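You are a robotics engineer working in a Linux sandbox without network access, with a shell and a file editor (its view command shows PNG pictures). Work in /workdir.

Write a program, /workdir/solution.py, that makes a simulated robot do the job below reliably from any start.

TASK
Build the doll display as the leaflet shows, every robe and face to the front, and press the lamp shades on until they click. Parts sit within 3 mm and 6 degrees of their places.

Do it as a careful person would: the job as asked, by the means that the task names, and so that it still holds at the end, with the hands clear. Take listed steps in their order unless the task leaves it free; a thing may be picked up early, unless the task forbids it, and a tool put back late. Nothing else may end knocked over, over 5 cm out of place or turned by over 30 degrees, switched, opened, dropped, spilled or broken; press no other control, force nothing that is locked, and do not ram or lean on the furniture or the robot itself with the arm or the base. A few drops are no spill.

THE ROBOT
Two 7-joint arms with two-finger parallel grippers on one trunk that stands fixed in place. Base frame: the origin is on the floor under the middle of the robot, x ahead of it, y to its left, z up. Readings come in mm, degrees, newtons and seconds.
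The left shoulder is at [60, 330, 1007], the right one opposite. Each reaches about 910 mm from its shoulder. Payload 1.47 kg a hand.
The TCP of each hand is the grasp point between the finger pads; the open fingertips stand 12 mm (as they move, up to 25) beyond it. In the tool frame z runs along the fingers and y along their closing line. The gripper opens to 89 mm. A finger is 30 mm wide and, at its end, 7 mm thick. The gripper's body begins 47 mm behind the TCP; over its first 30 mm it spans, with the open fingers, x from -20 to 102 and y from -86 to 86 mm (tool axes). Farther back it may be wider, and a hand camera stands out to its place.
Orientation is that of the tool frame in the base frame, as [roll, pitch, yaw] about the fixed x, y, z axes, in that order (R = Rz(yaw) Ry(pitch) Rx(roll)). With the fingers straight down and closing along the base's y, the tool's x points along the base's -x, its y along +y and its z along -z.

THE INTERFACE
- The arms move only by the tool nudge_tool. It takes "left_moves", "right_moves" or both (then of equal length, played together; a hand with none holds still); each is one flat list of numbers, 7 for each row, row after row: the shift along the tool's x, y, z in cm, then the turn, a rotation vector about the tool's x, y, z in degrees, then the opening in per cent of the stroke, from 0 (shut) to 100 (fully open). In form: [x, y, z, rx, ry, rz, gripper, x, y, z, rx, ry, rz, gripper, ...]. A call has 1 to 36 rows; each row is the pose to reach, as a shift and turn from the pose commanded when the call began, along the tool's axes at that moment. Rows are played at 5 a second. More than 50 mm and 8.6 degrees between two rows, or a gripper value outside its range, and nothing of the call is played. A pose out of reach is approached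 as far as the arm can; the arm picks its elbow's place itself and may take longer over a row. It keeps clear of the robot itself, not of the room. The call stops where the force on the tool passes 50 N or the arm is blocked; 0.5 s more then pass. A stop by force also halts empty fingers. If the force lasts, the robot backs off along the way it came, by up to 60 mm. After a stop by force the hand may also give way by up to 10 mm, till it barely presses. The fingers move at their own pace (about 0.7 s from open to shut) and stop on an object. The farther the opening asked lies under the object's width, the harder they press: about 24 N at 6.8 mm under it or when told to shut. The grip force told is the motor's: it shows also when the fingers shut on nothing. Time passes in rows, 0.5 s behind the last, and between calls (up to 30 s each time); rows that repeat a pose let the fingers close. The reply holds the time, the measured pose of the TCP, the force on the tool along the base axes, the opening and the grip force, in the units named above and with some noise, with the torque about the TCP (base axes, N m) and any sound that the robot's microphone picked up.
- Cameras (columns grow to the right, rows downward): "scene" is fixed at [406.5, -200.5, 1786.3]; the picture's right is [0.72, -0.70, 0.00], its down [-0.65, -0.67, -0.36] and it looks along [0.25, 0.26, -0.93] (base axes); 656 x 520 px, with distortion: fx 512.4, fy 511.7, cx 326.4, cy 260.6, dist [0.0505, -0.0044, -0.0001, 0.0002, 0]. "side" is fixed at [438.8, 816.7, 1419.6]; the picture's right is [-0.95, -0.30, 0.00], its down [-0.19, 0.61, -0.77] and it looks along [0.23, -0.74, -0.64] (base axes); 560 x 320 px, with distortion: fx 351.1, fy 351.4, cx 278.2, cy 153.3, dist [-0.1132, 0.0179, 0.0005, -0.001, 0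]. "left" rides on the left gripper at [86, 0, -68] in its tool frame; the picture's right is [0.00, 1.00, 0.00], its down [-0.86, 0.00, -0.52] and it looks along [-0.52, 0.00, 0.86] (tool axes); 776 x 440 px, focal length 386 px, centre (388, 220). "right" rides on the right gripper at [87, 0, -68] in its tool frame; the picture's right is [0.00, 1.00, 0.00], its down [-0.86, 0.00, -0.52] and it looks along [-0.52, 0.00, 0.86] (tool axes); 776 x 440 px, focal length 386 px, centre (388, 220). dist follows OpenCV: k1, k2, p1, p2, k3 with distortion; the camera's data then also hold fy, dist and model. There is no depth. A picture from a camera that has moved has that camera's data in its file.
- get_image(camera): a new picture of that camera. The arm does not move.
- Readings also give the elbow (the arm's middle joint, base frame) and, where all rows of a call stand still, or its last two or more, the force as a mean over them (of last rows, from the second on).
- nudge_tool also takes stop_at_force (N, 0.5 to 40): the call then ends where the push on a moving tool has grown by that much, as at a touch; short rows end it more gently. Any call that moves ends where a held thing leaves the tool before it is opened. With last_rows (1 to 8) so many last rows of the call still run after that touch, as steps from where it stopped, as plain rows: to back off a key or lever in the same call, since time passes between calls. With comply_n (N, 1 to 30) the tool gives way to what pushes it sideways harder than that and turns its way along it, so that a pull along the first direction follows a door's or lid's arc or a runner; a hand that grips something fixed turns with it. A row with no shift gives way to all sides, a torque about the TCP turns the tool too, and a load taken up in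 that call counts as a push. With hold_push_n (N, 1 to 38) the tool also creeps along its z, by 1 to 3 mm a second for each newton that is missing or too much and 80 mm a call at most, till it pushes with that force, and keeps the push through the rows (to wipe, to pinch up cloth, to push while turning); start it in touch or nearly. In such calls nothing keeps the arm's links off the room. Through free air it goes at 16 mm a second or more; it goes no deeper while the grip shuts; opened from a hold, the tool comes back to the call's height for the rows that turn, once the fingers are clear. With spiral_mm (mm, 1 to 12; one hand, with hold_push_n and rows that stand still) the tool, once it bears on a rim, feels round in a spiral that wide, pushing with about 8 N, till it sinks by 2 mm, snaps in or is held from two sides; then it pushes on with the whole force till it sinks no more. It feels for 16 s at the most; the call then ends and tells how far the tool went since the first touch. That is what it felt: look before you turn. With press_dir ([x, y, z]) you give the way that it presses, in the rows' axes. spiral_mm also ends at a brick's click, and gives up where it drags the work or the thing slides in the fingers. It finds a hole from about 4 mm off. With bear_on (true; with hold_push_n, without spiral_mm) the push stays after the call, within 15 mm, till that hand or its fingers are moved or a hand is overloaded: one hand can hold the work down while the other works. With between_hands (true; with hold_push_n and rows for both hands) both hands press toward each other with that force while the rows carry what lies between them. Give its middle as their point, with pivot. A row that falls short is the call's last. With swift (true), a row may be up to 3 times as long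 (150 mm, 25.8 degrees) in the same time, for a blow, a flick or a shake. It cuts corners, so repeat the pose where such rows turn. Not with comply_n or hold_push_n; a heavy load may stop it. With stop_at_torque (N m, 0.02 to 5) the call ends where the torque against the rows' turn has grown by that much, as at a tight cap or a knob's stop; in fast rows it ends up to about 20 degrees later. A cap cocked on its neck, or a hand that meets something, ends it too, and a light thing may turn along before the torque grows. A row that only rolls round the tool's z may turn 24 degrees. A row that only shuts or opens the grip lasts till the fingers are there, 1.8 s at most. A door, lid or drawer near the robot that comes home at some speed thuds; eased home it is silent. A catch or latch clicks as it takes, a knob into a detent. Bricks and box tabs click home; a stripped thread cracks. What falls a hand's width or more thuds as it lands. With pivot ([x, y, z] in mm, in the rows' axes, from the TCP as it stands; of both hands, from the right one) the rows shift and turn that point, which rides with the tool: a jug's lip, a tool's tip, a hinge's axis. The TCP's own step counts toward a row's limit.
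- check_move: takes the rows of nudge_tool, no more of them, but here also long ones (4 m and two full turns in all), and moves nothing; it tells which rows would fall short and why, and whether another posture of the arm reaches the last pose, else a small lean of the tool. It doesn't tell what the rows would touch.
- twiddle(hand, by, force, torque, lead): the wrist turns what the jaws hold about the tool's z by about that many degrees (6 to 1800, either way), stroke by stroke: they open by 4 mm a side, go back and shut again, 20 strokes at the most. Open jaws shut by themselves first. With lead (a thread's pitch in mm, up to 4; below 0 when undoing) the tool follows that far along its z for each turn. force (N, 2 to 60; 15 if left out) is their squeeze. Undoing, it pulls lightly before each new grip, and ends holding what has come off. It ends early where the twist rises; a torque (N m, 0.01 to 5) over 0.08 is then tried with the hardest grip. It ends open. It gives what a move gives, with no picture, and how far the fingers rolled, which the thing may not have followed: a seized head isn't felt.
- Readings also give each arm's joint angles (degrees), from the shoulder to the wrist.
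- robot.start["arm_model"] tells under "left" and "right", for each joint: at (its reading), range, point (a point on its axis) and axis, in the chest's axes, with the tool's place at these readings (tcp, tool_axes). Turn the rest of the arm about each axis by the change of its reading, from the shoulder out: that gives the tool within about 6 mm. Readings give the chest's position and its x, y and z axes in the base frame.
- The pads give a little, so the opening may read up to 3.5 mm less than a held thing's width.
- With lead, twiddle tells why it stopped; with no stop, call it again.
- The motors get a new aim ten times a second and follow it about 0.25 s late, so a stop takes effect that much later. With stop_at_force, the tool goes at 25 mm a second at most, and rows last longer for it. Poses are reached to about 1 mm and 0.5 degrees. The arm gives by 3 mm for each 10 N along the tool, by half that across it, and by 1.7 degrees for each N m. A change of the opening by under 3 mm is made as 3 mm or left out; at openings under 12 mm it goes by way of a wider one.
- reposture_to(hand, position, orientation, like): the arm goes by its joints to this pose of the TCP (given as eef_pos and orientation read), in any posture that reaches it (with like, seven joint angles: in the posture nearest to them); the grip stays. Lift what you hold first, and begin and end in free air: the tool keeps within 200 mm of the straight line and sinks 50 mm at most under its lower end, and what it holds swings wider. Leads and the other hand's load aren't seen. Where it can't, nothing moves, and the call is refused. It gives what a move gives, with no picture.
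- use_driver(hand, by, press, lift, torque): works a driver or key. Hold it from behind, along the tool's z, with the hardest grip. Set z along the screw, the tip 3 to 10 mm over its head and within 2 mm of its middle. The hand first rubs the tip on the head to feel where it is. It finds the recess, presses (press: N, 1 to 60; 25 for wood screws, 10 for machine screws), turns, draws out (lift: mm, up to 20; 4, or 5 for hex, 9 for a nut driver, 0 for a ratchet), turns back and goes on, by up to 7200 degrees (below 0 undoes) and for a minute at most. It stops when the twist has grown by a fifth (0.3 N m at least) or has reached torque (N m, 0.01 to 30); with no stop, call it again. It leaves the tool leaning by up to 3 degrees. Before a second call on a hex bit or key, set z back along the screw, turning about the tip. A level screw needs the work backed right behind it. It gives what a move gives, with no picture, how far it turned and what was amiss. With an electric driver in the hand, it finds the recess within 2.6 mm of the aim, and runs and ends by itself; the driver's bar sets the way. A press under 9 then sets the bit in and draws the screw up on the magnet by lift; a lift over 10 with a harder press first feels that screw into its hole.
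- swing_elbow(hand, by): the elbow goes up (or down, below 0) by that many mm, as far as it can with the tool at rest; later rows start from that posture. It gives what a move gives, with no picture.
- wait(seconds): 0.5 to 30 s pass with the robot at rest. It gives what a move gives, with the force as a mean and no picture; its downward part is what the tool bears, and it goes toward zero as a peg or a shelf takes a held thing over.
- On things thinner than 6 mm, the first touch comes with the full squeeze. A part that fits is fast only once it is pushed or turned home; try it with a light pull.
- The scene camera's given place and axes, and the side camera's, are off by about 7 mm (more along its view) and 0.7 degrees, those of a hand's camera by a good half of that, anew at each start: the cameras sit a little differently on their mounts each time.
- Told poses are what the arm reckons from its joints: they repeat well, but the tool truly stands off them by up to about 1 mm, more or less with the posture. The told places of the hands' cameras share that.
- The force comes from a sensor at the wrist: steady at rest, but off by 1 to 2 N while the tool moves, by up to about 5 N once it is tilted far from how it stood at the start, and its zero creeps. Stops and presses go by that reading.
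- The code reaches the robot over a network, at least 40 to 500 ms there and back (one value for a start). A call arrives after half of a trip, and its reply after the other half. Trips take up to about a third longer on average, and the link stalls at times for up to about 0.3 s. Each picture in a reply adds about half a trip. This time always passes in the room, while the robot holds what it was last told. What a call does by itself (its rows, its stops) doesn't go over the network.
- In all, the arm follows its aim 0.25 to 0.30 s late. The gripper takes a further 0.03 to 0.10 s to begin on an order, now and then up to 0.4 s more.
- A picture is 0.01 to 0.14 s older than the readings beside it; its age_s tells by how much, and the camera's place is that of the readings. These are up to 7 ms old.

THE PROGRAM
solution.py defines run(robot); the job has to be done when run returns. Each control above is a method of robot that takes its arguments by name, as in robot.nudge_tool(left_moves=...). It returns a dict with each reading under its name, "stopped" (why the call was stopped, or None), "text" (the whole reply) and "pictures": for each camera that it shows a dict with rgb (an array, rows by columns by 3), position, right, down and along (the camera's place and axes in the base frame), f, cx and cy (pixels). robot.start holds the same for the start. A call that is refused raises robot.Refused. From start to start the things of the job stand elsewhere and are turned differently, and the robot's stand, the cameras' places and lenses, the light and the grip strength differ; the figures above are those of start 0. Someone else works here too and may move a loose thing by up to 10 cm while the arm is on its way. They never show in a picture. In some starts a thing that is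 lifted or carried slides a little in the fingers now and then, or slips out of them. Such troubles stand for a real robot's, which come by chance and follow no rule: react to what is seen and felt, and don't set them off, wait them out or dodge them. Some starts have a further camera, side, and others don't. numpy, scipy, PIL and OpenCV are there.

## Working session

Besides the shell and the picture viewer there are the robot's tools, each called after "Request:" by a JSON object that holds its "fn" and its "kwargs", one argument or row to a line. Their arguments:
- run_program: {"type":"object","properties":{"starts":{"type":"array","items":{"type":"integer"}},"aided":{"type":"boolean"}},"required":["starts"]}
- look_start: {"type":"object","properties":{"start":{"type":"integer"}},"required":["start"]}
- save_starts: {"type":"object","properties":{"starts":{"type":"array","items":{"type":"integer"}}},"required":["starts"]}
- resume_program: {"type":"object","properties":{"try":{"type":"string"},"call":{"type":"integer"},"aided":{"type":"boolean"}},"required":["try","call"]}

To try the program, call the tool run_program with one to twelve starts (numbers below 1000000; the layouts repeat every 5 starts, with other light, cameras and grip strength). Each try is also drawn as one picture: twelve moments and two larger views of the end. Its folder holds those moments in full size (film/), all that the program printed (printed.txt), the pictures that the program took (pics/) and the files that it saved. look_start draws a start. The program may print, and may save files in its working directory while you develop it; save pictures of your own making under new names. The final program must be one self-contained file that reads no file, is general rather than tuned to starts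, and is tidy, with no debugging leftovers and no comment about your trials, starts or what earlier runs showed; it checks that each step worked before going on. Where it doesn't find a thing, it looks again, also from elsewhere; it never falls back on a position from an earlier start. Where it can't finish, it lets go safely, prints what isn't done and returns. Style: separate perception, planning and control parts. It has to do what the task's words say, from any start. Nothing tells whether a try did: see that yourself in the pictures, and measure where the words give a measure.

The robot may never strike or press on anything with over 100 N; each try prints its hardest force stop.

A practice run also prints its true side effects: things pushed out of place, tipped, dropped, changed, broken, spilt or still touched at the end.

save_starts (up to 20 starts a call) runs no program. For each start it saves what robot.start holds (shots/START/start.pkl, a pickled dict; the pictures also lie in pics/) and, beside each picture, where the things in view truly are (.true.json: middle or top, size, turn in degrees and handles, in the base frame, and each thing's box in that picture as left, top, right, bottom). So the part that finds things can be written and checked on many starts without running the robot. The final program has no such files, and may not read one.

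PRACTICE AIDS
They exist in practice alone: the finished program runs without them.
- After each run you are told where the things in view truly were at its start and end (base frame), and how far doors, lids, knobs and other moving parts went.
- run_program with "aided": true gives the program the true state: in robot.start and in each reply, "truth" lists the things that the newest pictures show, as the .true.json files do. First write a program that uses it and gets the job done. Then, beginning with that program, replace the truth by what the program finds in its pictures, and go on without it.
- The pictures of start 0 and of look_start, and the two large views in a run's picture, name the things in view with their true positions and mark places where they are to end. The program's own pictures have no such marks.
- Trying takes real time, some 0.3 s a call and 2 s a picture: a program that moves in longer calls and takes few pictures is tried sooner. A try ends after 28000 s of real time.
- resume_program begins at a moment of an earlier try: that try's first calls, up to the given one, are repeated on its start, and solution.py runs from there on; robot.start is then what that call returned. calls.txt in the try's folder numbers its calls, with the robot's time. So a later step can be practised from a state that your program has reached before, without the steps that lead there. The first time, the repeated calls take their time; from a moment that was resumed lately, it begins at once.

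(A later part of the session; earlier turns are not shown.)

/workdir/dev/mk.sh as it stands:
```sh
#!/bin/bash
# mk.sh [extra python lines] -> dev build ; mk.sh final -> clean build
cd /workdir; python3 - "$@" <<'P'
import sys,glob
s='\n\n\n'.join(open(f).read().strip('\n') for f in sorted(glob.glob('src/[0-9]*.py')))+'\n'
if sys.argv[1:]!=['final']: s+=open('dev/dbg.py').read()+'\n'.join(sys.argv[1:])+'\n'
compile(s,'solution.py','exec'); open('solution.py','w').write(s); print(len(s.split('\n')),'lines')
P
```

```bash
cd /workdir && cat src/6_control.py
```

```text
# ------------------------------------------------------------------------------------------------ control

class Trouble(Exception):
    """Something isn't as planned; the step begins anew after a fresh look."""


def told_camera(picture):
    return Pose(picture['position'], Rotation.from_matrix(np.c_[picture['right'], picture['down'], picture['along']]).as_matrix())


class Arm:
    """One arm with its gripper and its camera."""

    def __init__(self, robot, hand):
        self.robot, self.hand, self.side = robot, hand, 1 if hand == 'left' else -1
        self.chain, self.opening, self.jaws, self.snapped = Chain(robot.start, hand), OPEN, None, False
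        self.note(robot.start)
        self.mount = self.pose.inverse() @ told_camera(robot.start['pictures'][hand])
        self.parking = Pose((450, 400 * self.side, 1080), leaning(0, 20))

    def note(self, reply, aim=None):
        """Takes in the readings. The joints move in steps, so the commanded pose is reckoned mainly from the last aim."""
        self.pose = Pose(reply[f'{self.hand}_eef_pos'], rotation('xyz', *reply[f'{self.hand}_orientation']))
        self.width, self.force = reply[f'{self.hand}_width'], np.array(reply[f'{self.hand}_contact_force'])
        self.joints = np.radians(reply[f'{self.hand}_joint angles'])
        self.snapped |= 'snap' in reply['text']
        reached = aim and not reply['stopped'] and np.linalg.norm(aim.p - self.pose.p) < 2.5 and np.linalg.norm(aim.turn_to(self.pose)) < 1
        self.commanded = aim.toward(self.pose, 0.3) if reached else self.pose
        return reply

    @property
    def gripping(self):
        """Whether the fingers stand as far apart as their load is wide."""
        return abs(self.width - self.jaws.shut) < 4

    def rows(self, poses):
        steps = [self.commanded.inverse() @ pose for pose in poses]
        rows = [[*step.p / 10, *Pose().turn_to(step), 100 * self.opening / OPEN] for step in steps]
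        return {f'{self.hand}_moves': np.ravel(rows).tolist()}

    def can_follow(self, poses):
        poses = poses[::-1][::1 + len(poses) // 30][::-1]
        return 'every row is in reach' in self.robot.check_move(**self.rows(poses))['text']

    def move(self, *goals, pace=30, rest=1, **options):
        """Goes straight from goal to goal, by pace mm a row at most; returns the last reply."""
        poses = [self.commanded]
        for goal in goals:
            last = poses[-1]
            count = int(max(np.linalg.norm(goal.p - last.p) / pace, np.linalg.norm(last.turn_to(goal)) / 6)) + 1
            poses += [last.toward(goal, (k + 1) / count) for k in range(count)]
        poses = poses[1:] + poses[-1:] * rest
        for first in range(0, len(poses), 36):
            some = poses[first:first + 36]
            reply = self.note(self.robot.nudge_tool(**self.rows(some), **options), some[-1])
            if reply['stopped']:
                break
        return reply

    def set_fingers(self, opening):
        self.opening = opening
        self.move(rest=3)

    def swing_to(self, goal, q):
        """Goes to a pose by the joints, into a posture like q; tells whether it could."""
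        try:
            orientation = Rotation.from_matrix(goal.R).as_euler('xyz', degrees=True)
            self.note(self.robot.reposture_to(hand=self.hand, position=goal.p.tolist(), orientation=orientation.tolist(),
                                              like=np.degrees(q).tolist()), goal)
        except self.robot.Refused:
            return False
        return True

    def aimed(self, target, distance, heading, tilt):
        """The tool pose from which the camera looks at a point."""
        camera = Pose(R=leaning(heading, tilt)) @ self.mount
        return Pose(target - distance * camera.R[:, 2] - camera.p, leaning(heading, tilt))

    def look(self):
        return View(self.robot.get_image(camera=self.hand)['pictures'][self.hand], self.pose, self.mount, self.width)


class Builder:
    """Carries out the leaflet's steps and checks each of them."""
    # Where the left hand's camera looks to see its half of the table: x, y, distance, heading and tilt.
    STATIONS = [(590, 400, 400, 0, 31), (760, 380, 400, 10, 45), (620, 280, 390, -10, 52), (560, 150, 400, -15, 31),
                (720, 40, 360, -65, 35), (740, 100, 380, 5, 55)]
    # The same for a look at the display, with a point in the dais's frame.
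    CLOSE_UPS = [((0, 70, 60), 260, -25, 60), ((0, -10, 60), 260, 0, 62), ((0, -70, 60), 260, 10, 60), ((50, 0, 120), 220, -10, 40)]
    # The left hand's headings and tilts for a close look from several sides, the most telling first.
    SIDES = [(0, 60), (-75, 55), (0, 25), (60, 55), (-110, 45), (-40, 40), (30, 50), (0, 45), (-40, 65)]
    PROBES = np.r_[np.zeros((2, 3)), ring(1.2, 0, count=4)[:-1], ring(2.2, 0, count=6)[:-1]]

    def __init__(self, robot):
        self.arms, self.scene = [Arm(robot, hand) for hand in ('left', 'right')], Scene()
        self.planner, self.attempts, self.searches = Planner(self.scene, self.arms), Counter(), 0

    # -- moving about

    def glide(self, arm, goal):
        """Takes the tool over the things to a pose, or to as near above it as is clear; tells whether it found a way."""
        if np.linalg.norm(goal.p - arm.pose.p) < 3 and np.linalg.norm(arm.pose.turn_to(goal)) < 2:
            return True
        route = next(filter(arm.can_follow, self.planner.routes(arm, goal)), None)
        stopped = route and arm.move(*route)['stopped']
        if stopped:
            raise Trouble(stopped)
        return bool(route)

    def swing(self, arm, goal, posture):
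        """Rises clear of everything and goes by the joints to above a pose, ready to come down in a posture."""
        chain, aloft = arm.chain, self.planner.aloft
        if arm.pose.p[2] < CRUISE - 10 and not any(self.glide(arm, aloft(arm, arm.pose, spare)) for spare in (15, 80, 160)):
            return
        goal = aloft(arm, goal)
        posture = next((q for q in (chain.follow(posture, goal), chain.solve(goal)) if q is not None), chain.SEED)
        for share in (0.5, 0.3, 0.3):
            if arm.swing_to(goal, posture):
                break
            between = arm.joints + share * (posture - arm.joints)
            arm.swing_to(aloft(arm, chain.forward(between)[0]), between)

    def park(self, arm):
        if np.linalg.norm(arm.pose.p - arm.parking.p) > 20 or np.linalg.norm(arm.pose.turn_to(arm.parking)) > 10:
            self.swing(arm, arm.parking, None)
            if np.linalg.norm(arm.pose.p - arm.parking.p) > 20:
                self.glide(arm, arm.parking)

    def travel(self, arm, goal, posture=None, below=0):
        """Like glide, from anywhere, with the other arm out of the way.

        It arrives in an agile posture, or one like the given, in which the forearm has room to go so much below the goal.
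        """
        self.park(self.arms[1 - self.arms.index(arm)])
        chain, terrain = arm.chain, Terrain(self.scene.bodies())
        arrival, wanted = chain.follow(arm.joints, goal), chain.follow(posture, goal)
        if wanted is None:
            wanted = chain.solve(goal)
        suits = arrival is not None
        if suits and wanted is not None and np.abs(arrival - wanted).max() > 0.05:
            alike = np.abs(arrival - wanted).max() < 0.25 or (posture is None and chain.agility(arrival) > 0.5 * chain.agility(wanted))
            suits = alike and terrain.admits(goal(chain.bulk(arrival)) - below * UP)
        if not (suits and self.glide(arm, goal)):
            self.swing(arm, goal, wanted)
            if not self.glide(arm, goal):
                raise Trouble('the hand found no way')

    # -- looking round

    def visit(self, arm, stations):
        """Pictures from those of the tool poses that the hand can get to."""
        arm.opening, views = OPEN, []
        for station in stations:
            with suppress(Trouble):
                self.travel(arm, station, arm.chain.solve(station))
                arm.move()
                views.append(arm.look())
        return views

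    def tour(self, arm):
        """Pictures of a hand's half of the table; each new search takes them from somewhere else."""
        shift, turn = (((0, 0), 0), ((30, 50), 25), ((-20, -50), -20))[self.searches % 3]
        return self.visit(arm, [arm.aimed(np.r_[(np.add(place, shift)) * (1, arm.side), TABLE], distance, (heading + turn) * arm.side, tilt)
                                for *place, distance, heading, tilt in self.STATIONS])

    def circle(self, point):
        """Close pictures of the spot under a point from several sides, by the free hand that gets to most of them."""
        def stations(arm):
            poses = [arm.aimed(np.r_[point[:2], TABLE + 25], 250, heading * arm.side, tilt) for heading, tilt in self.SIDES]
            return [pose for pose in poses if arm.chain.solve(pose) is not None][:4]

        arms = [arm for arm in self.arms if not self.scene.held_by(arm)]
        arm = max(arms, key=lambda arm: len(stations(arm)) + arm.side * point[1] / 500)
        return self.visit(arm, stations(arm))

    def calibrate(self, arm):
        """Finds out how the camera sits on the hand; returns the pictures taken for it."""
        views = self.tour(arm)
        hand_view, dais = fingers_view(views), self.scene.dais
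        arm.mount = hand_view.camera
        if self.scene.find(dais, [view.remounted(arm.mount) for view in views]):
            near = self.scene.best_views(dais.shape, dais.pose, [view.remounted(arm.mount) for view in views], 6)
            arm.mount = MountFit(hand_view, dais.shape, dais.pose, near).mount
        return [view.remounted(arm.mount) for view in views]

    def inspect(self):
        """Looks the display over. What bears something and has no front can't have shifted by itself."""
        arm, dais = self.arms[0], self.scene.dais
        views = self.visit(arm, [arm.aimed(dais.pose(point), *way) for point, *way in self.CLOSE_UPS])
        for thing in [dais] + [part for part in self.scene.parts if part.kind.symmetry == 1 or len(self.scene.stack(part)) == 1]:
            if not self.scene.confirm(thing, views) and not self.scene.find(thing, views):
                thing.seated = False

    # -- handling

    def sight(self, thing, views, **slack):
        if not self.scene.track(thing, views, **slack):
            self.scene.respin(thing, views)
            if not self.scene.track(thing, views, **slack):
                thing.miss()
                raise Trouble(f"the {thing.name} isn't where it was")
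        thing.missed = None

    def check_hold(self, arm, thing):
        if not arm.gripping:
            thing.miss()
            raise Trouble("it isn't in the fingers")

    def plan(self, thing, back=False):
        if back:
            return Transfer(thing.base, None, thing.base.jaws, thing.pose, thing.local.inverse(), *thing.origin)
        transfer = self.planner.transfer(thing)
        if transfer is None:
            raise Trouble('no grip suits it')
        return transfer

    def hover(self, thing):
        """Brings a hand over a thing, ready to take it, and looks at it from there; returns the transfer."""
        transfer = self.plan(thing)
        for _ in range(3):
            arm, before = transfer.arm, thing.pose
            goal = before @ transfer.grip
            arm.jaws, arm.opening, below = transfer.jaws, transfer.jaws.open, thing.top + 35 - goal.p[2]
            self.travel(arm, goal.shifted(below * UP), transfer.posture, below)
            views = [arm.look()]
            self.scene.respin(thing, views)
            self.sight(thing, views)
            if np.linalg.norm(thing.pose.p - before.p) < 4 and np.linalg.norm(before.turn_to(thing.pose)) < 8:
                return transfer
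            transfer = self.plan(thing)
        raise Trouble("it can't be made out")

    def grip(self, thing, transfer):
        """Brings the open fingers down round a thing, centres them on it and shuts them."""
        arm, goal = transfer.arm, transfer.taking(thing.pose)
        arm.move(goal.shifted((thing.top + 28 - goal.p[2]) * UP))
        arm.move(goal, pace=5, stop_at_force=3)
        if arm.pose.p[2] > goal.p[2] + 2.5:
            raise Trouble('the fingers met something')
        self.sight(thing, [arm.look()], reach=1.5, rise=0.3)
        arm.move(transfer.taking(thing.pose), rest=3)
        arm.snapped, unloaded = False, arm.force[2]
        arm.set_fingers(0)
        self.check_hold(arm, thing)
        return unloaded

    def pick(self, thing, transfer):
        """Grips a thing, rights it so that it doesn't bind in its seat, and lifts it. The weight tells if the seat comes along."""
        arm, unloaded = transfer.arm, self.grip(thing, transfer)
        base, pose = thing.base, thing.pose
        righted = arm.commanded.turned((pose.tilt < 10) * np.degrees(np.cross(pose.R[:, 2], UP)), pose(thing.kind.entry / 2 * UP))
        thing.origin = base, thing.local
        thing.put(pose, arm)
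        reply = arm.move(righted, righted.shifted((thing.kind.entry + 8) * UP), pace=4, rest=3, stop_at_force=15)
        self.check_hold(arm, thing)
        if base and (reply['stopped'] or unloaded - arm.force[2] > sum(part.kind.weight for part in self.scene.stack(thing)) + 0.7):
            arm.move(righted, pace=2, stop_at_force=5)
            arm.set_fingers(arm.jaws.open)
            thing.put(pose, base)
            raise Trouble("it didn't come free")
        thing.clicked = False

    def sight_held(self, arm, thing):
        view = arm.look()
        self.check_hold(arm, thing)
        if not self.scene.track_held(thing, view):
            self.scene.respin(thing, [view])
            if not self.scene.track_held(thing, view):
                raise Trouble("it can't be made out in the fingers")
        view.riders += self.scene.load(thing, thing.pose)
        return view

    def aim(self, arm, thing, back):
        """Brings a held thing over its place, and looks at both on the way in; returns the transfer."""
        transfer, views = self.plan(thing, back), []
        for _ in range(5):
            below = thing.kind.entry - transfer.sink + 6
            goal = (transfer.target @ transfer.grip).shifted(below * UP)
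            self.travel(arm, goal if views else goal.shifted(40 * np.cross(goal.R[:, 1], UP)), below=below)
            if views:
                arm.move(goal, pace=5, stop_at_force=3)
            views.append(self.sight_held(arm, thing))
            if transfer.base:
                self.sight(transfer.base, views)
            transfer = self.plan(thing, back)
            way = goal.inverse() @ (transfer.target @ transfer.grip).shifted((thing.kind.entry - transfer.sink + 6) * UP)
            distance = np.linalg.norm(way.p) + np.linalg.norm(Pose().turn_to(way))
            if distance > 40:
                views = []
            elif distance < 6 and len(views) > 1:
                return transfer
        raise Trouble("it can't be lined up with its place")

    def place(self, thing, back=False):
        """Carries a held thing to its place, or back, and sets it down. Where it meets a rim, it tries again close by."""
        arm = thing.base
        self.sight_held(arm, thing)
        for offset in self.PROBES:
            transfer = self.aim(arm, thing, back)
            if self.insert(arm, thing, (transfer.target @ transfer.grip).shifted(offset), transfer.sink):
                break
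        else:
            raise Trouble("it didn't go in")
        self.check_hold(arm, thing)
        thing.put(thing.pose.shifted(-transfer.sink * UP), transfer.base)
        self.release(arm, thing)

    def insert(self, arm, thing, goal, sink):
        """Lowers the tool till the held thing bears or may sink; tells whether it has entered its seat, and rises again if not."""
        entry = thing.kind.entry - sink
        arm.move(Pose((*goal.p[:2], arm.commanded.p[2]), goal.R), goal.shifted((entry + 4) * UP), pace=3)
        arm.move(goal.shifted(-12 * UP) if sink < 1 else goal, pace=1.2, stop_at_force=6)
        if arm.pose.p[2] < goal.p[2] + entry - min(4, entry / 2):
            return True
        arm.move(arm.pose.shifted(8 * UP), pace=4)
        return False

    def click(self, arm, shade):
        """Pushes a gripped shade down, harder and harder till it snaps. Under load the tool yields forward, so it aims a little back."""
        start = arm.commanded
        way = start.R.T @ (0.12 * np.cross(start.R[:, 1], UP) - UP)
        for force in (16, 20, 24, 28):
            if not arm.snapped:
                arm.move(rest=10, hold_push_n=force, press_dir=unit(way).tolist())
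        shade.clicked |= arm.snapped
        arm.move(start.shifted(-1.5 * arm.snapped * UP), pace=3)

    def release(self, arm, thing):
        if thing.kind is SHADE and thing.entered:
            self.click(arm, thing)
        self.withdraw(arm, thing)

    def withdraw(self, arm, thing):
        """Opens the fingers, rises and looks how a thing stands."""
        arm.set_fingers(arm.jaws.open)
        arm.move(Pose((*arm.commanded.p[:2], thing.top + 35), arm.commanded.R), pace=10)
        self.check_stand(thing, [arm.look()])

    def check_stand(self, thing, views):
        """Measures whether a thing leans. A leaf's foot is bound to its slot, and its neighbours may have been brushed."""
        if thing.kind is not LEAF or thing.base is None:
            return self.sight(thing, views, lean=3)
        self.sight(thing, views, reach=0.5, rise=0.05)
        for other in self.scene.parts:
            if other.kind is LEAF and other.entered and 0 < np.linalg.norm(other.pose.p - thing.pose.p) < 100:
                self.scene.track(other, views, reach=0.2, rise=0.05)

    def touch_up(self, thing):
        """With the shut fingers, pushes the top of a tipped leaf back over its foot, or presses a part that sticks lightly home."""
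        upper = max(self.scene.stack(thing), key=lambda part: part.top)
        crest, aimed = upper.shape.height * UP, upper.home(upper.shape.height * UP)
        arm, posture, touch = self.planner.touch(aimed)
        arm.jaws, arm.opening = upper.kind.jaws, upper.kind.jaws.open
        self.travel(arm, touch.shifted(30 * UP), posture, 30)
        self.check_stand(thing, [arm.look()])
        if thing.done and thing.pose.tilt < UPRIGHT / 2:
            return
        arm.set_fingers(0)
        if thing.kind is LEAF and thing.seated:
            overhang = (thing.pose(crest) - thing.home(crest)) * (1, 1, 0)
            end = touch.shifted(thing.home(crest) - aimed + 8 * unit(overhang) - 4 * UP)
            start = end.shifted(overhang + 4 * unit(overhang))
            arm.move(start.shifted(30 * UP), start, pace=5, stop_at_force=4)
            arm.move(end, pace=0.8, rest=3, stop_at_force=4)
        else:
            touch = touch.shifted(upper.pose(crest) - aimed)
            arm.move(touch.shifted(25 * UP), touch.shifted(-(thing.kind.entry + 6) * UP), pace=1.5, stop_at_force=4)
        arm.move(arm.commanded.shifted(30 * UP), pace=5)
        thing.put(Pose.upright(thing.home.p, thing.pose.yaw), thing.base)
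        self.withdraw(arm, thing)

    def put_back(self, thing):
        """Returns a held thing to where it was taken from; by feel alone if it can't be done by sight."""
        with suppress(Trouble):
            self.place(thing, back=True)
        if thing.held:
            arm, transfer = thing.base, self.plan(thing, back=True)
            goal = transfer.target @ transfer.grip
            self.travel(arm, goal.shifted(30 * UP))
            arm.move(goal.shifted(-15 * UP), pace=1.5, stop_at_force=5)
            thing.put(thing.pose, transfer.base)
            self.withdraw(arm, thing)

    # -- the job

    def next_part(self):
        """The first part that isn't done. One that is in its seat and just doesn't get any better is passed over."""
        return next((thing for thing in self.scene.parts if not thing.done and not (thing.entered and self.attempts[thing] >= 9)), None)

    def advance(self, thing):
        """Does what a part needs next."""
        for other in self.scene.parts:
            if other.held and other is not thing:
                self.put_back(other)
        if not thing.known:
            raise Trouble("it wasn't seen")
        if thing.held:
            return self.place(thing) if self.attempts[thing] % 3 else self.put_back(thing)
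        if thing.entered and thing.kind is not SHADE and (not thing.seated or thing.pose.tilt > UPRIGHT):
            return self.touch_up(thing)
        transfer = self.hover(thing)
        if thing.done:
            return
        if thing.entered and thing.kind is SHADE:
            self.grip(thing, transfer)
            return self.release(transfer.arm, thing)
        self.pick(thing, transfer)
        self.place(thing)

    def recover(self):
        """Takes the hands clear and looks at everything anew."""
        for arm in self.arms:
            held = self.scene.held_by(arm)
            if held and not arm.gripping:
                held.miss()
            if not self.scene.held_by(arm):
                arm.set_fingers(min(OPEN, arm.width + 8) if arm.opening == 0 else arm.opening)
                arm.move(arm.commanded.shifted(np.clip(TABLE + 130 - arm.pose.p[2], 0, 60) * UP), pace=5, stop_at_force=8)
        self.survey([view for arm in self.arms if not self.scene.held_by(arm) for view in self.tour(arm)])
        self.searches += 1

    def survey(self, views):
        """Brings the scene up to date, with close looks at where things were missed and at those that lie about."""
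        missed = {thing: thing.missed for thing in self.scene.parts if thing.missed is not None}
        views = views + [view for point in missed.values() for view in self.circle(point)]
        self.scene.update(views)
        for thing in self.scene.parts:
            if thing.known and thing.base is None and not thing.seated and np.linalg.norm(thing.middle - missed.get(thing, 0)) > 60:
                self.scene.find(thing, views + self.circle(thing.middle))

    def begin(self):
        self.survey([view for arm in self.arms for view in self.calibrate(arm)])

    def assemble(self):
        """Works through the leaflet; tells whether it got to the end."""
        while thing := self.next_part():
            if self.attempts[thing] >= 14:
                return False
            self.attempts[thing] += 1
            try:
                self.advance(thing)
            except Trouble as trouble:
                print(f'{thing.name}: {trouble}')
                self.recover()
        return True

    def build(self):
        self.begin()
        for _ in range(3):
            if not self.assemble():
                break
            self.inspect()
            if not self.next_part():
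                break
        for thing in self.scene.parts:
            if thing.held:
                with suppress(Trouble):
                    self.put_back(thing)
            if not thing.done:
                print(f'Not done: {thing.name}')
        for arm in self.arms:
            with suppress(Trouble):
                self.park(arm)


def run(robot):
    Builder(robot).build()
```

```bash
cd /workdir && dev/mk.sh final && cp -r src src_038 && grep -n "truth\|open(\|pickle" solution.py | head
```

```text
1937 lines
```

Request:
{"fn": "run_program", "kwargs": {
  "starts": [63,64,65,66,67,68],
  "aided": false
}}

```text
start 63: the program ran to its end; ended at 1118 s after 705 calls; force stops 0; side effects: none; picture: runs/039_start63/film.png
truly, at the start (base frame, mm): black dais middle [726.0, 59.0, 755.0], turned -92.0 degrees; red step middle [590.0, 74.0, 765.0], turned -90.0 degrees; gold screen leaf middle [755.0, 364.0, 823.0], turned -13.0 degrees; gold screen leaf middle [745.0, 320.0, 823.0], turned -13.0 degrees; gold screen leaf middle [734.0, 269.0, 823.0], turned -13.0 degrees; blue doll body middle [837.0, -155.0, 763.0], turned -102.0 degrees; tall-hatted doll head middle [699.0, -238.0, 779.0], turned -97.0 degrees; purple doll body middle [595.0, -248.0, 763.0], turned -92.0 degrees; crowned doll head middle [699.0, -182.0, 773.0], turned -79.0 degrees; pink doll body middle [833.0, -251.0, 760.0], turned -71.0 degrees; bare doll head middle [751.0, -266.0, 771.0], turned -106.0 degrees; yellow doll body middle [564.0, -107.0, 760.0], turned -111.0 degrees; bare doll head middle [751.0, -154.0, 771.0], turned -70.0 degrees; green doll body middle [602.0, -359.0, 760.0], turned -91.0 degrees; bare doll head middle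 [751.0, -210.0, 771.0], turned -88.0 degrees; black lamp stem middle [548.0, 341.0, 785.0], turned -83.0 degrees
truly, at the end (base frame, mm): black dais middle [726.0, 59.0, 755.0], turned -92.0 degrees; red step middle [752.0, 58.0, 785.0], turned -92.0 degrees; gold screen leaf middle [797.0, 146.0, 823.0], turned -92.0 degrees; gold screen leaf middle [792.0, 56.0, 824.0], turned -92.0 degrees; gold screen leaf middle [789.0, -34.0, 823.0], turned -92.0 degrees; blue doll body middle [754.0, 100.0, 823.0], turned -92.0 degrees; tall-hatted doll head middle [754.0, 99.0, 863.0], turned -93.0 degrees; purple doll body middle [750.0, 17.0, 823.0], turned -92.0 degrees; crowned doll head middle [750.0, 16.0, 856.0], turned -93.0 degrees; pink doll body middle [682.0, 121.0, 780.0], turned -92.0 degrees; bare doll head middle [677.0, 2.0, 807.0], turned -92.0 degrees; yellow doll body middle [679.0, 61.0, 780.0], turned -92.0 degrees; bare doll head middle [683.0, 122.0, 807.0], turned -89.0 degrees; green doll body middle [677.0, 1.0, 780.0], turned -92.0 degrees; bare doll head middle [680.0, 61.0, 807.0], turned -93.0 degrees; black lamp stem middle [748.0, -52.0, 823.0], turned -67.0 degrees
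step: the step isn't where it was

start 64: the program ran to its end; ended at 1016 s after 609 calls; force stops 0; side effects: none; picture: runs/039_start64/film.png
truly, at the start (base frame, mm): black dais middle [732.0, 63.0, 755.0], turned -85.0 degrees; red step middle [565.0, 52.0, 765.0], turned -95.0 degrees; gold screen leaf middle [723.0, 369.0, 823.0], turned 1.0 degrees; gold screen leaf middle [724.0, 324.0, 823.0], turned 1.0 degrees; gold screen leaf middle [726.0, 271.0, 823.0], turned 1.0 degrees; blue doll body middle [831.0, -150.0, 763.0], turned -84.0 degrees; tall-hatted doll head middle [694.0, -220.0, 779.0], turned -96.0 degrees; purple doll body middle [601.0, -228.0, 763.0], turned -98.0 degrees; crowned doll head middle [694.0, -164.0, 773.0], turned -78.0 degrees; pink doll body middle [817.0, -225.0, 760.0], turned -68.0 degrees; bare doll head middle [747.0, -248.0, 771.0], turned -105.0 degrees; yellow doll body middle [606.0, -137.0, 760.0], turned -102.0 degrees; bare doll head middle [746.0, -136.0, 771.0], turned -69.0 degrees; green doll body middle [634.0, -334.0, 760.0], turned -74.0 degrees; bare doll head middle [746.0, -192.0, 771.0], turned -87.0 degrees; black lamp stem middle [608.0, 360.0, 785.0], turned -98.0 degrees
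truly, at the end (base frame, mm): black dais middle [732.0, 63.0, 755.0], turned -85.0 degrees; red step middle [759.0, 65.0, 785.0], turned 95.0 degrees; gold screen leaf middle [792.0, 159.0, 823.0], turned -85.0 degrees; gold screen leaf middle [800.0, 69.0, 823.0], turned 95.0 degrees; gold screen leaf middle [808.0, -21.0, 823.0], turned 95.0 degrees; blue doll body middle [755.0, 107.0, 823.0], turned -85.0 degrees; tall-hatted doll head middle [756.0, 107.0, 863.0], turned -85.0 degrees; purple doll body middle [763.0, 23.0, 823.0], turned -84.0 degrees; crowned doll head middle [763.0, 23.0, 856.0], turned -85.0 degrees; pink doll body middle [681.0, 119.0, 780.0], turned -84.0 degrees; bare doll head middle [692.0, 0.0, 807.0], turned -86.0 degrees; yellow doll body middle [687.0, 59.0, 780.0], turned -85.0 degrees; bare doll head middle [681.0, 119.0, 807.0], turned -81.0 degrees; green doll body middle [692.0, 0.0, 780.0], turned -85.0 degrees; bare doll head middle [686.0, 59.0, 807.0], turned -84.0 degrees; black lamp stem middle [769.0, -44.0, 823.0], turned -74.0 degrees

start 65: the program ran to its end; ended at 982 s after 633 calls; force stops 0; side effects: none; picture: runs/039_start65/film.png
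truly, at the start (base frame, mm): black dais middle [715.0, 64.0, 755.0], turned -92.0 degrees; red step middle [560.0, 69.0, 765.0], turned -80.0 degrees; gold screen leaf middle [724.0, 365.0, 823.0], turned -2.0 degrees; gold screen leaf middle [723.0, 320.0, 823.0], turned -2.0 degrees; gold screen leaf middle [722.0, 267.0, 823.0], turned -2.0 degrees; blue doll body middle [823.0, -136.0, 763.0], turned -93.0 degrees; tall-hatted doll head middle [694.0, -215.0, 779.0], turned -94.0 degrees; purple doll body middle [571.0, -243.0, 763.0], turned -109.0 degrees; crowned doll head middle [690.0, -159.0, 773.0], turned -76.0 degrees; pink doll body middle [827.0, -226.0, 760.0], turned -59.0 degrees; bare doll head middle [747.0, -240.0, 771.0], turned -103.0 degrees; yellow doll body middle [557.0, -154.0, 760.0], turned -117.0 degrees; bare doll head middle [741.0, -128.0, 771.0], turned -67.0 degrees; green doll body middle [551.0, -315.0, 760.0], turned -94.0 degrees; bare doll head middle [744.0, -184.0, 771.0], turned -85.0 degrees; black lamp stem middle [594.0, 355.0, 785.0], turned -90.0 degrees
truly, at the end (base frame, mm): black dais middle [715.0, 64.0, 755.0], turned -92.0 degrees; red step middle [741.0, 63.0, 785.0], turned -92.0 degrees; gold screen leaf middle [787.0, 151.0, 823.0], turned -92.0 degrees; gold screen leaf middle [783.0, 61.0, 823.0], turned -92.0 degrees; gold screen leaf middle [779.0, -29.0, 823.0], turned 88.0 degrees; blue doll body middle [743.0, 106.0, 823.0], turned -92.0 degrees; tall-hatted doll head middle [743.0, 106.0, 863.0], turned -95.0 degrees; purple doll body middle [740.0, 21.0, 823.0], turned -92.0 degrees; crowned doll head middle [740.0, 21.0, 856.0], turned -93.0 degrees; pink doll body middle [671.0, 126.0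, 780.0], turned -93.0 degrees; bare doll head middle [667.0, 6.0, 807.0], turned -92.0 degrees; yellow doll body middle [669.0, 66.0, 780.0], turned -91.0 degrees; bare doll head middle [671.0, 126.0, 807.0], turned -91.0 degrees; green doll body middle [667.0, 6.0, 780.0], turned -92.0 degrees; bare doll head middle [669.0, 66.0, 807.0], turned -92.0 degrees; black lamp stem middle [737.0, -47.0, 823.0], turned -57.0 degrees

start 66: the program ran to its end; ended at 2287 s after 1715 calls; force stops 0; side effects: none; picture: runs/039_start66/film.png
truly, at the start (base frame, mm): black dais middle [729.0, 48.0, 755.0], turned -88.0 degrees; red step middle [563.0, 41.0, 765.0], turned -97.0 degrees; gold screen leaf middle [702.0, 354.0, 823.0], turned 4.0 degrees; gold screen leaf middle [705.0, 309.0, 823.0], turned 4.0 degrees; gold screen leaf middle [709.0, 256.0, 823.0], turned 4.0 degrees; blue doll body middle [822.0, -155.0, 763.0], turned -72.0 degrees; tall-hatted doll head middle [694.0, -243.0, 779.0], turned -94.0 degrees; purple doll body middle [614.0, -245.0, 763.0], turned -119.0 degrees; crowned doll head middle [691.0, -187.0, 773.0], turned -76.0 degrees; pink doll body middle [814.0, -265.0, 760.0], turned -77.0 degrees; bare doll head middle [748.0, -268.0, 771.0], turned -103.0 degrees; yellow doll body middle [558.0, -162.0, 760.0], turned -117.0 degrees; bare doll head middle [741.0, -156.0, 771.0], turned -67.0 degrees; green doll body middle [624.0, -327.0, 760.0], turned -97.0 degrees; bare doll head middle [745.0, -212.0, 771.0], turned -85.0 degrees; black lamp stem middle [568.0, 281.0, 785.0], turned -109.0 degrees
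truly, at the end (base frame, mm): black dais middle [729.0, 48.0, 755.0], turned -88.0 degrees; red step middle [755.0, 50.0, 785.0], turned 92.0 degrees; gold screen leaf middle [792.0, 148.0, 827.0], turned 92.0 degrees; gold screen leaf middle [884.0, 112.0, 743.0], turned 93.0 degrees; gold screen leaf middle [800.0, -47.0, 828.0], turned 92.0 degrees; blue doll body middle [754.0, 91.0, 823.0], turned -87.0 degrees; tall-hatted doll head middle [754.0, 92.0, 863.0], turned -88.0 degrees; purple doll body middle [757.0, 8.0, 823.0], turned -86.0 degrees; crowned doll head middle [758.0, 8.0, 856.0], turned 32.0 degrees; pink doll body middle [814.0, -265.0, 760.0], turned -77.0 degrees; bare doll head middle [746.0, -266.0, 771.0], turned -104.0 degrees; yellow doll body middle [558.0, -162.0, 760.0], turned -117.0 degrees; bare doll head middle [742.0, -154.0, 771.0], turned -68.0 degrees; green doll body middle [624.0, -327.0, 760.0], turned -97.0 degrees; bare doll head middle [744.0, -210.0, 771.0], turned -86.0 degrees; black lamp stem middle [751.0, 160.0, 823.0], turned -133.0 degrees
middle leaf: stopped in row 5 (left hand): the held thing left the tool; the commanded pose is now the measured one
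middle leaf: it isn't in the fingers
middle leaf: it isn't in the fingers
middle leaf: it isn't in the fingers
middle leaf: it isn't in the fingers
middle leaf: it isn't in the fingers
middle leaf: it isn't in the fingers
middle leaf: it isn't in the fingers
middle leaf: no grip suits it
middle leaf: no grip suits it
middle leaf: no grip suits it
middle leaf: no grip suits it
middle leaf: no grip suits it
middle leaf: no grip suits it
Not done: middle leaf
Not done: pink body
Not done: yellow body
Not done: green body
Not done: left bare head
Not done: middle bare head
Not done: right bare head
Not done: green tree
Not done: pink tree

start 67: the program ran to its end; ended at 927 s after 627 calls; force stops 0; side effects: none; picture: runs/039_start67/film.png
truly, at the start (base frame, mm): black dais middle [735.0, 65.0, 755.0], turned -91.0 degrees; red step middle [598.0, 92.0, 765.0], turned -91.0 degrees; gold screen leaf middle [724.0, 360.0, 823.0], turned -1.0 degrees; gold screen leaf middle [723.0, 315.0, 823.0], turned -1.0 degrees; gold screen leaf middle [723.0, 262.0, 823.0], turned -1.0 degrees; blue doll body middle [816.0, -135.0, 763.0], turned -77.0 degrees; tall-hatted doll head middle [697.0, -220.0, 779.0], turned -95.0 degrees; purple doll body middle [555.0, -256.0, 763.0], turned -88.0 degrees; crowned doll head middle [695.0, -164.0, 773.0], turned -77.0 degrees; pink doll body middle [812.0, -273.0, 760.0], turned -70.0 degrees; bare doll head middle [750.0, -247.0, 771.0], turned -104.0 degrees; yellow doll body middle [560.0, -112.0, 760.0], turned -123.0 degrees; bare doll head middle [747.0, -135.0, 771.0], turned -68.0 degrees; green doll body middle [634.0, -318.0, 760.0], turned -95.0 degrees; bare doll head middle [748.0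, -191.0, 771.0], turned -86.0 degrees; black lamp stem middle [538.0, 328.0, 785.0], turned -81.0 degrees
truly, at the end (base frame, mm): black dais middle [735.0, 65.0, 755.0], turned -91.0 degrees; red step middle [761.0, 65.0, 785.0], turned -91.0 degrees; gold screen leaf middle [804.0, 153.0, 823.0], turned -91.0 degrees; gold screen leaf middle [803.0, 63.0, 823.0], turned -91.0 degrees; gold screen leaf middle [800.0, -27.0, 823.0], turned 89.0 degrees; blue doll body middle [762.0, 107.0, 823.0], turned -90.0 degrees; tall-hatted doll head middle [763.0, 107.0, 863.0], turned -93.0 degrees; purple doll body middle [760.0, 23.0, 823.0], turned -90.0 degrees; crowned doll head middle [760.0, 24.0, 856.0], turned -91.0 degrees; pink doll body middle [690.0, 126.0, 780.0], turned -90.0 degrees; bare doll head middle [688.0, 7.0, 807.0], turned -91.0 degrees; yellow doll body middle [689.0, 66.0, 780.0], turned -90.0 degrees; bare doll head middle [690.0, 126.0, 807.0], turned -90.0 degrees; green doll body middle [688.0, 6.0, 780.0], turned -90.0 degrees; bare doll head middle [689.0, 66.0, 807.0], turned -90.0 degrees; black lamp stem middle [759.0, -45.0, 823.0], turned -54.0 degrees

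start 68: the program ran to its end; ended at 990 s after 616 calls; force stops 0; side effects: none; picture: runs/039_start68/film.png
truly, at the start (base frame, mm): black dais middle [726.0, 59.0, 755.0], turned -92.0 degrees; red step middle [590.0, 74.0, 765.0], turned -90.0 degrees; gold screen leaf middle [755.0, 364.0, 823.0], turned -13.0 degrees; gold screen leaf middle [745.0, 320.0, 823.0], turned -13.0 degrees; gold screen leaf middle [734.0, 269.0, 823.0], turned -13.0 degrees; blue doll body middle [837.0, -155.0, 763.0], turned -102.0 degrees; tall-hatted doll head middle [699.0, -238.0, 779.0], turned -97.0 degrees; purple doll body middle [595.0, -248.0, 763.0], turned -92.0 degrees; crowned doll head middle [699.0, -182.0, 773.0], turned -79.0 degrees; pink doll body middle [833.0, -251.0, 760.0], turned -71.0 degrees; bare doll head middle [751.0, -266.0, 771.0], turned -106.0 degrees; yellow doll body middle [564.0, -107.0, 760.0], turned -111.0 degrees; bare doll head middle [751.0, -154.0, 771.0], turned -70.0 degrees; green doll body middle [602.0, -359.0, 760.0], turned -91.0 degrees; bare doll head middle [751.0, -210.0, 771.0], turned -88.0 degrees; black lamp stem middle [548.0, 341.0, 785.0], turned -83.0 degrees
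truly, at the end (base frame, mm): black dais middle [726.0, 59.0, 755.0], turned -92.0 degrees; red step middle [752.0, 57.0, 785.0], turned -92.0 degrees; gold screen leaf middle [797.0, 146.0, 823.0], turned -92.0 degrees; gold screen leaf middle [793.0, 56.0, 823.0], turned -92.0 degrees; gold screen leaf middle [789.0, -34.0, 823.0], turned -92.0 degrees; blue doll body middle [754.0, 99.0, 823.0], turned -92.0 degrees; tall-hatted doll head middle [754.0, 99.0, 863.0], turned -93.0 degrees; purple doll body middle [750.0, 16.0, 823.0], turned -92.0 degrees; crowned doll head middle [751.0, 16.0, 856.0], turned -92.0 degrees; pink doll body middle [682.0, 120.0, 780.0], turned -93.0 degrees; bare doll head middle [678.0, 1.0, 807.0], turned -93.0 degrees; yellow doll body middle [680.0, 60.0, 780.0], turned -92.0 degrees; bare doll head middle [683.0, 121.0, 807.0], turned -94.0 degrees; green doll body middle [677.0, 1.0, 780.0], turned -92.0 degrees; bare doll head middle [680.0, 61.0, 807.0], turned -92.0 degrees; black lamp stem middle [748.0, -52.0, 823.0], turned -66.0 degrees
```

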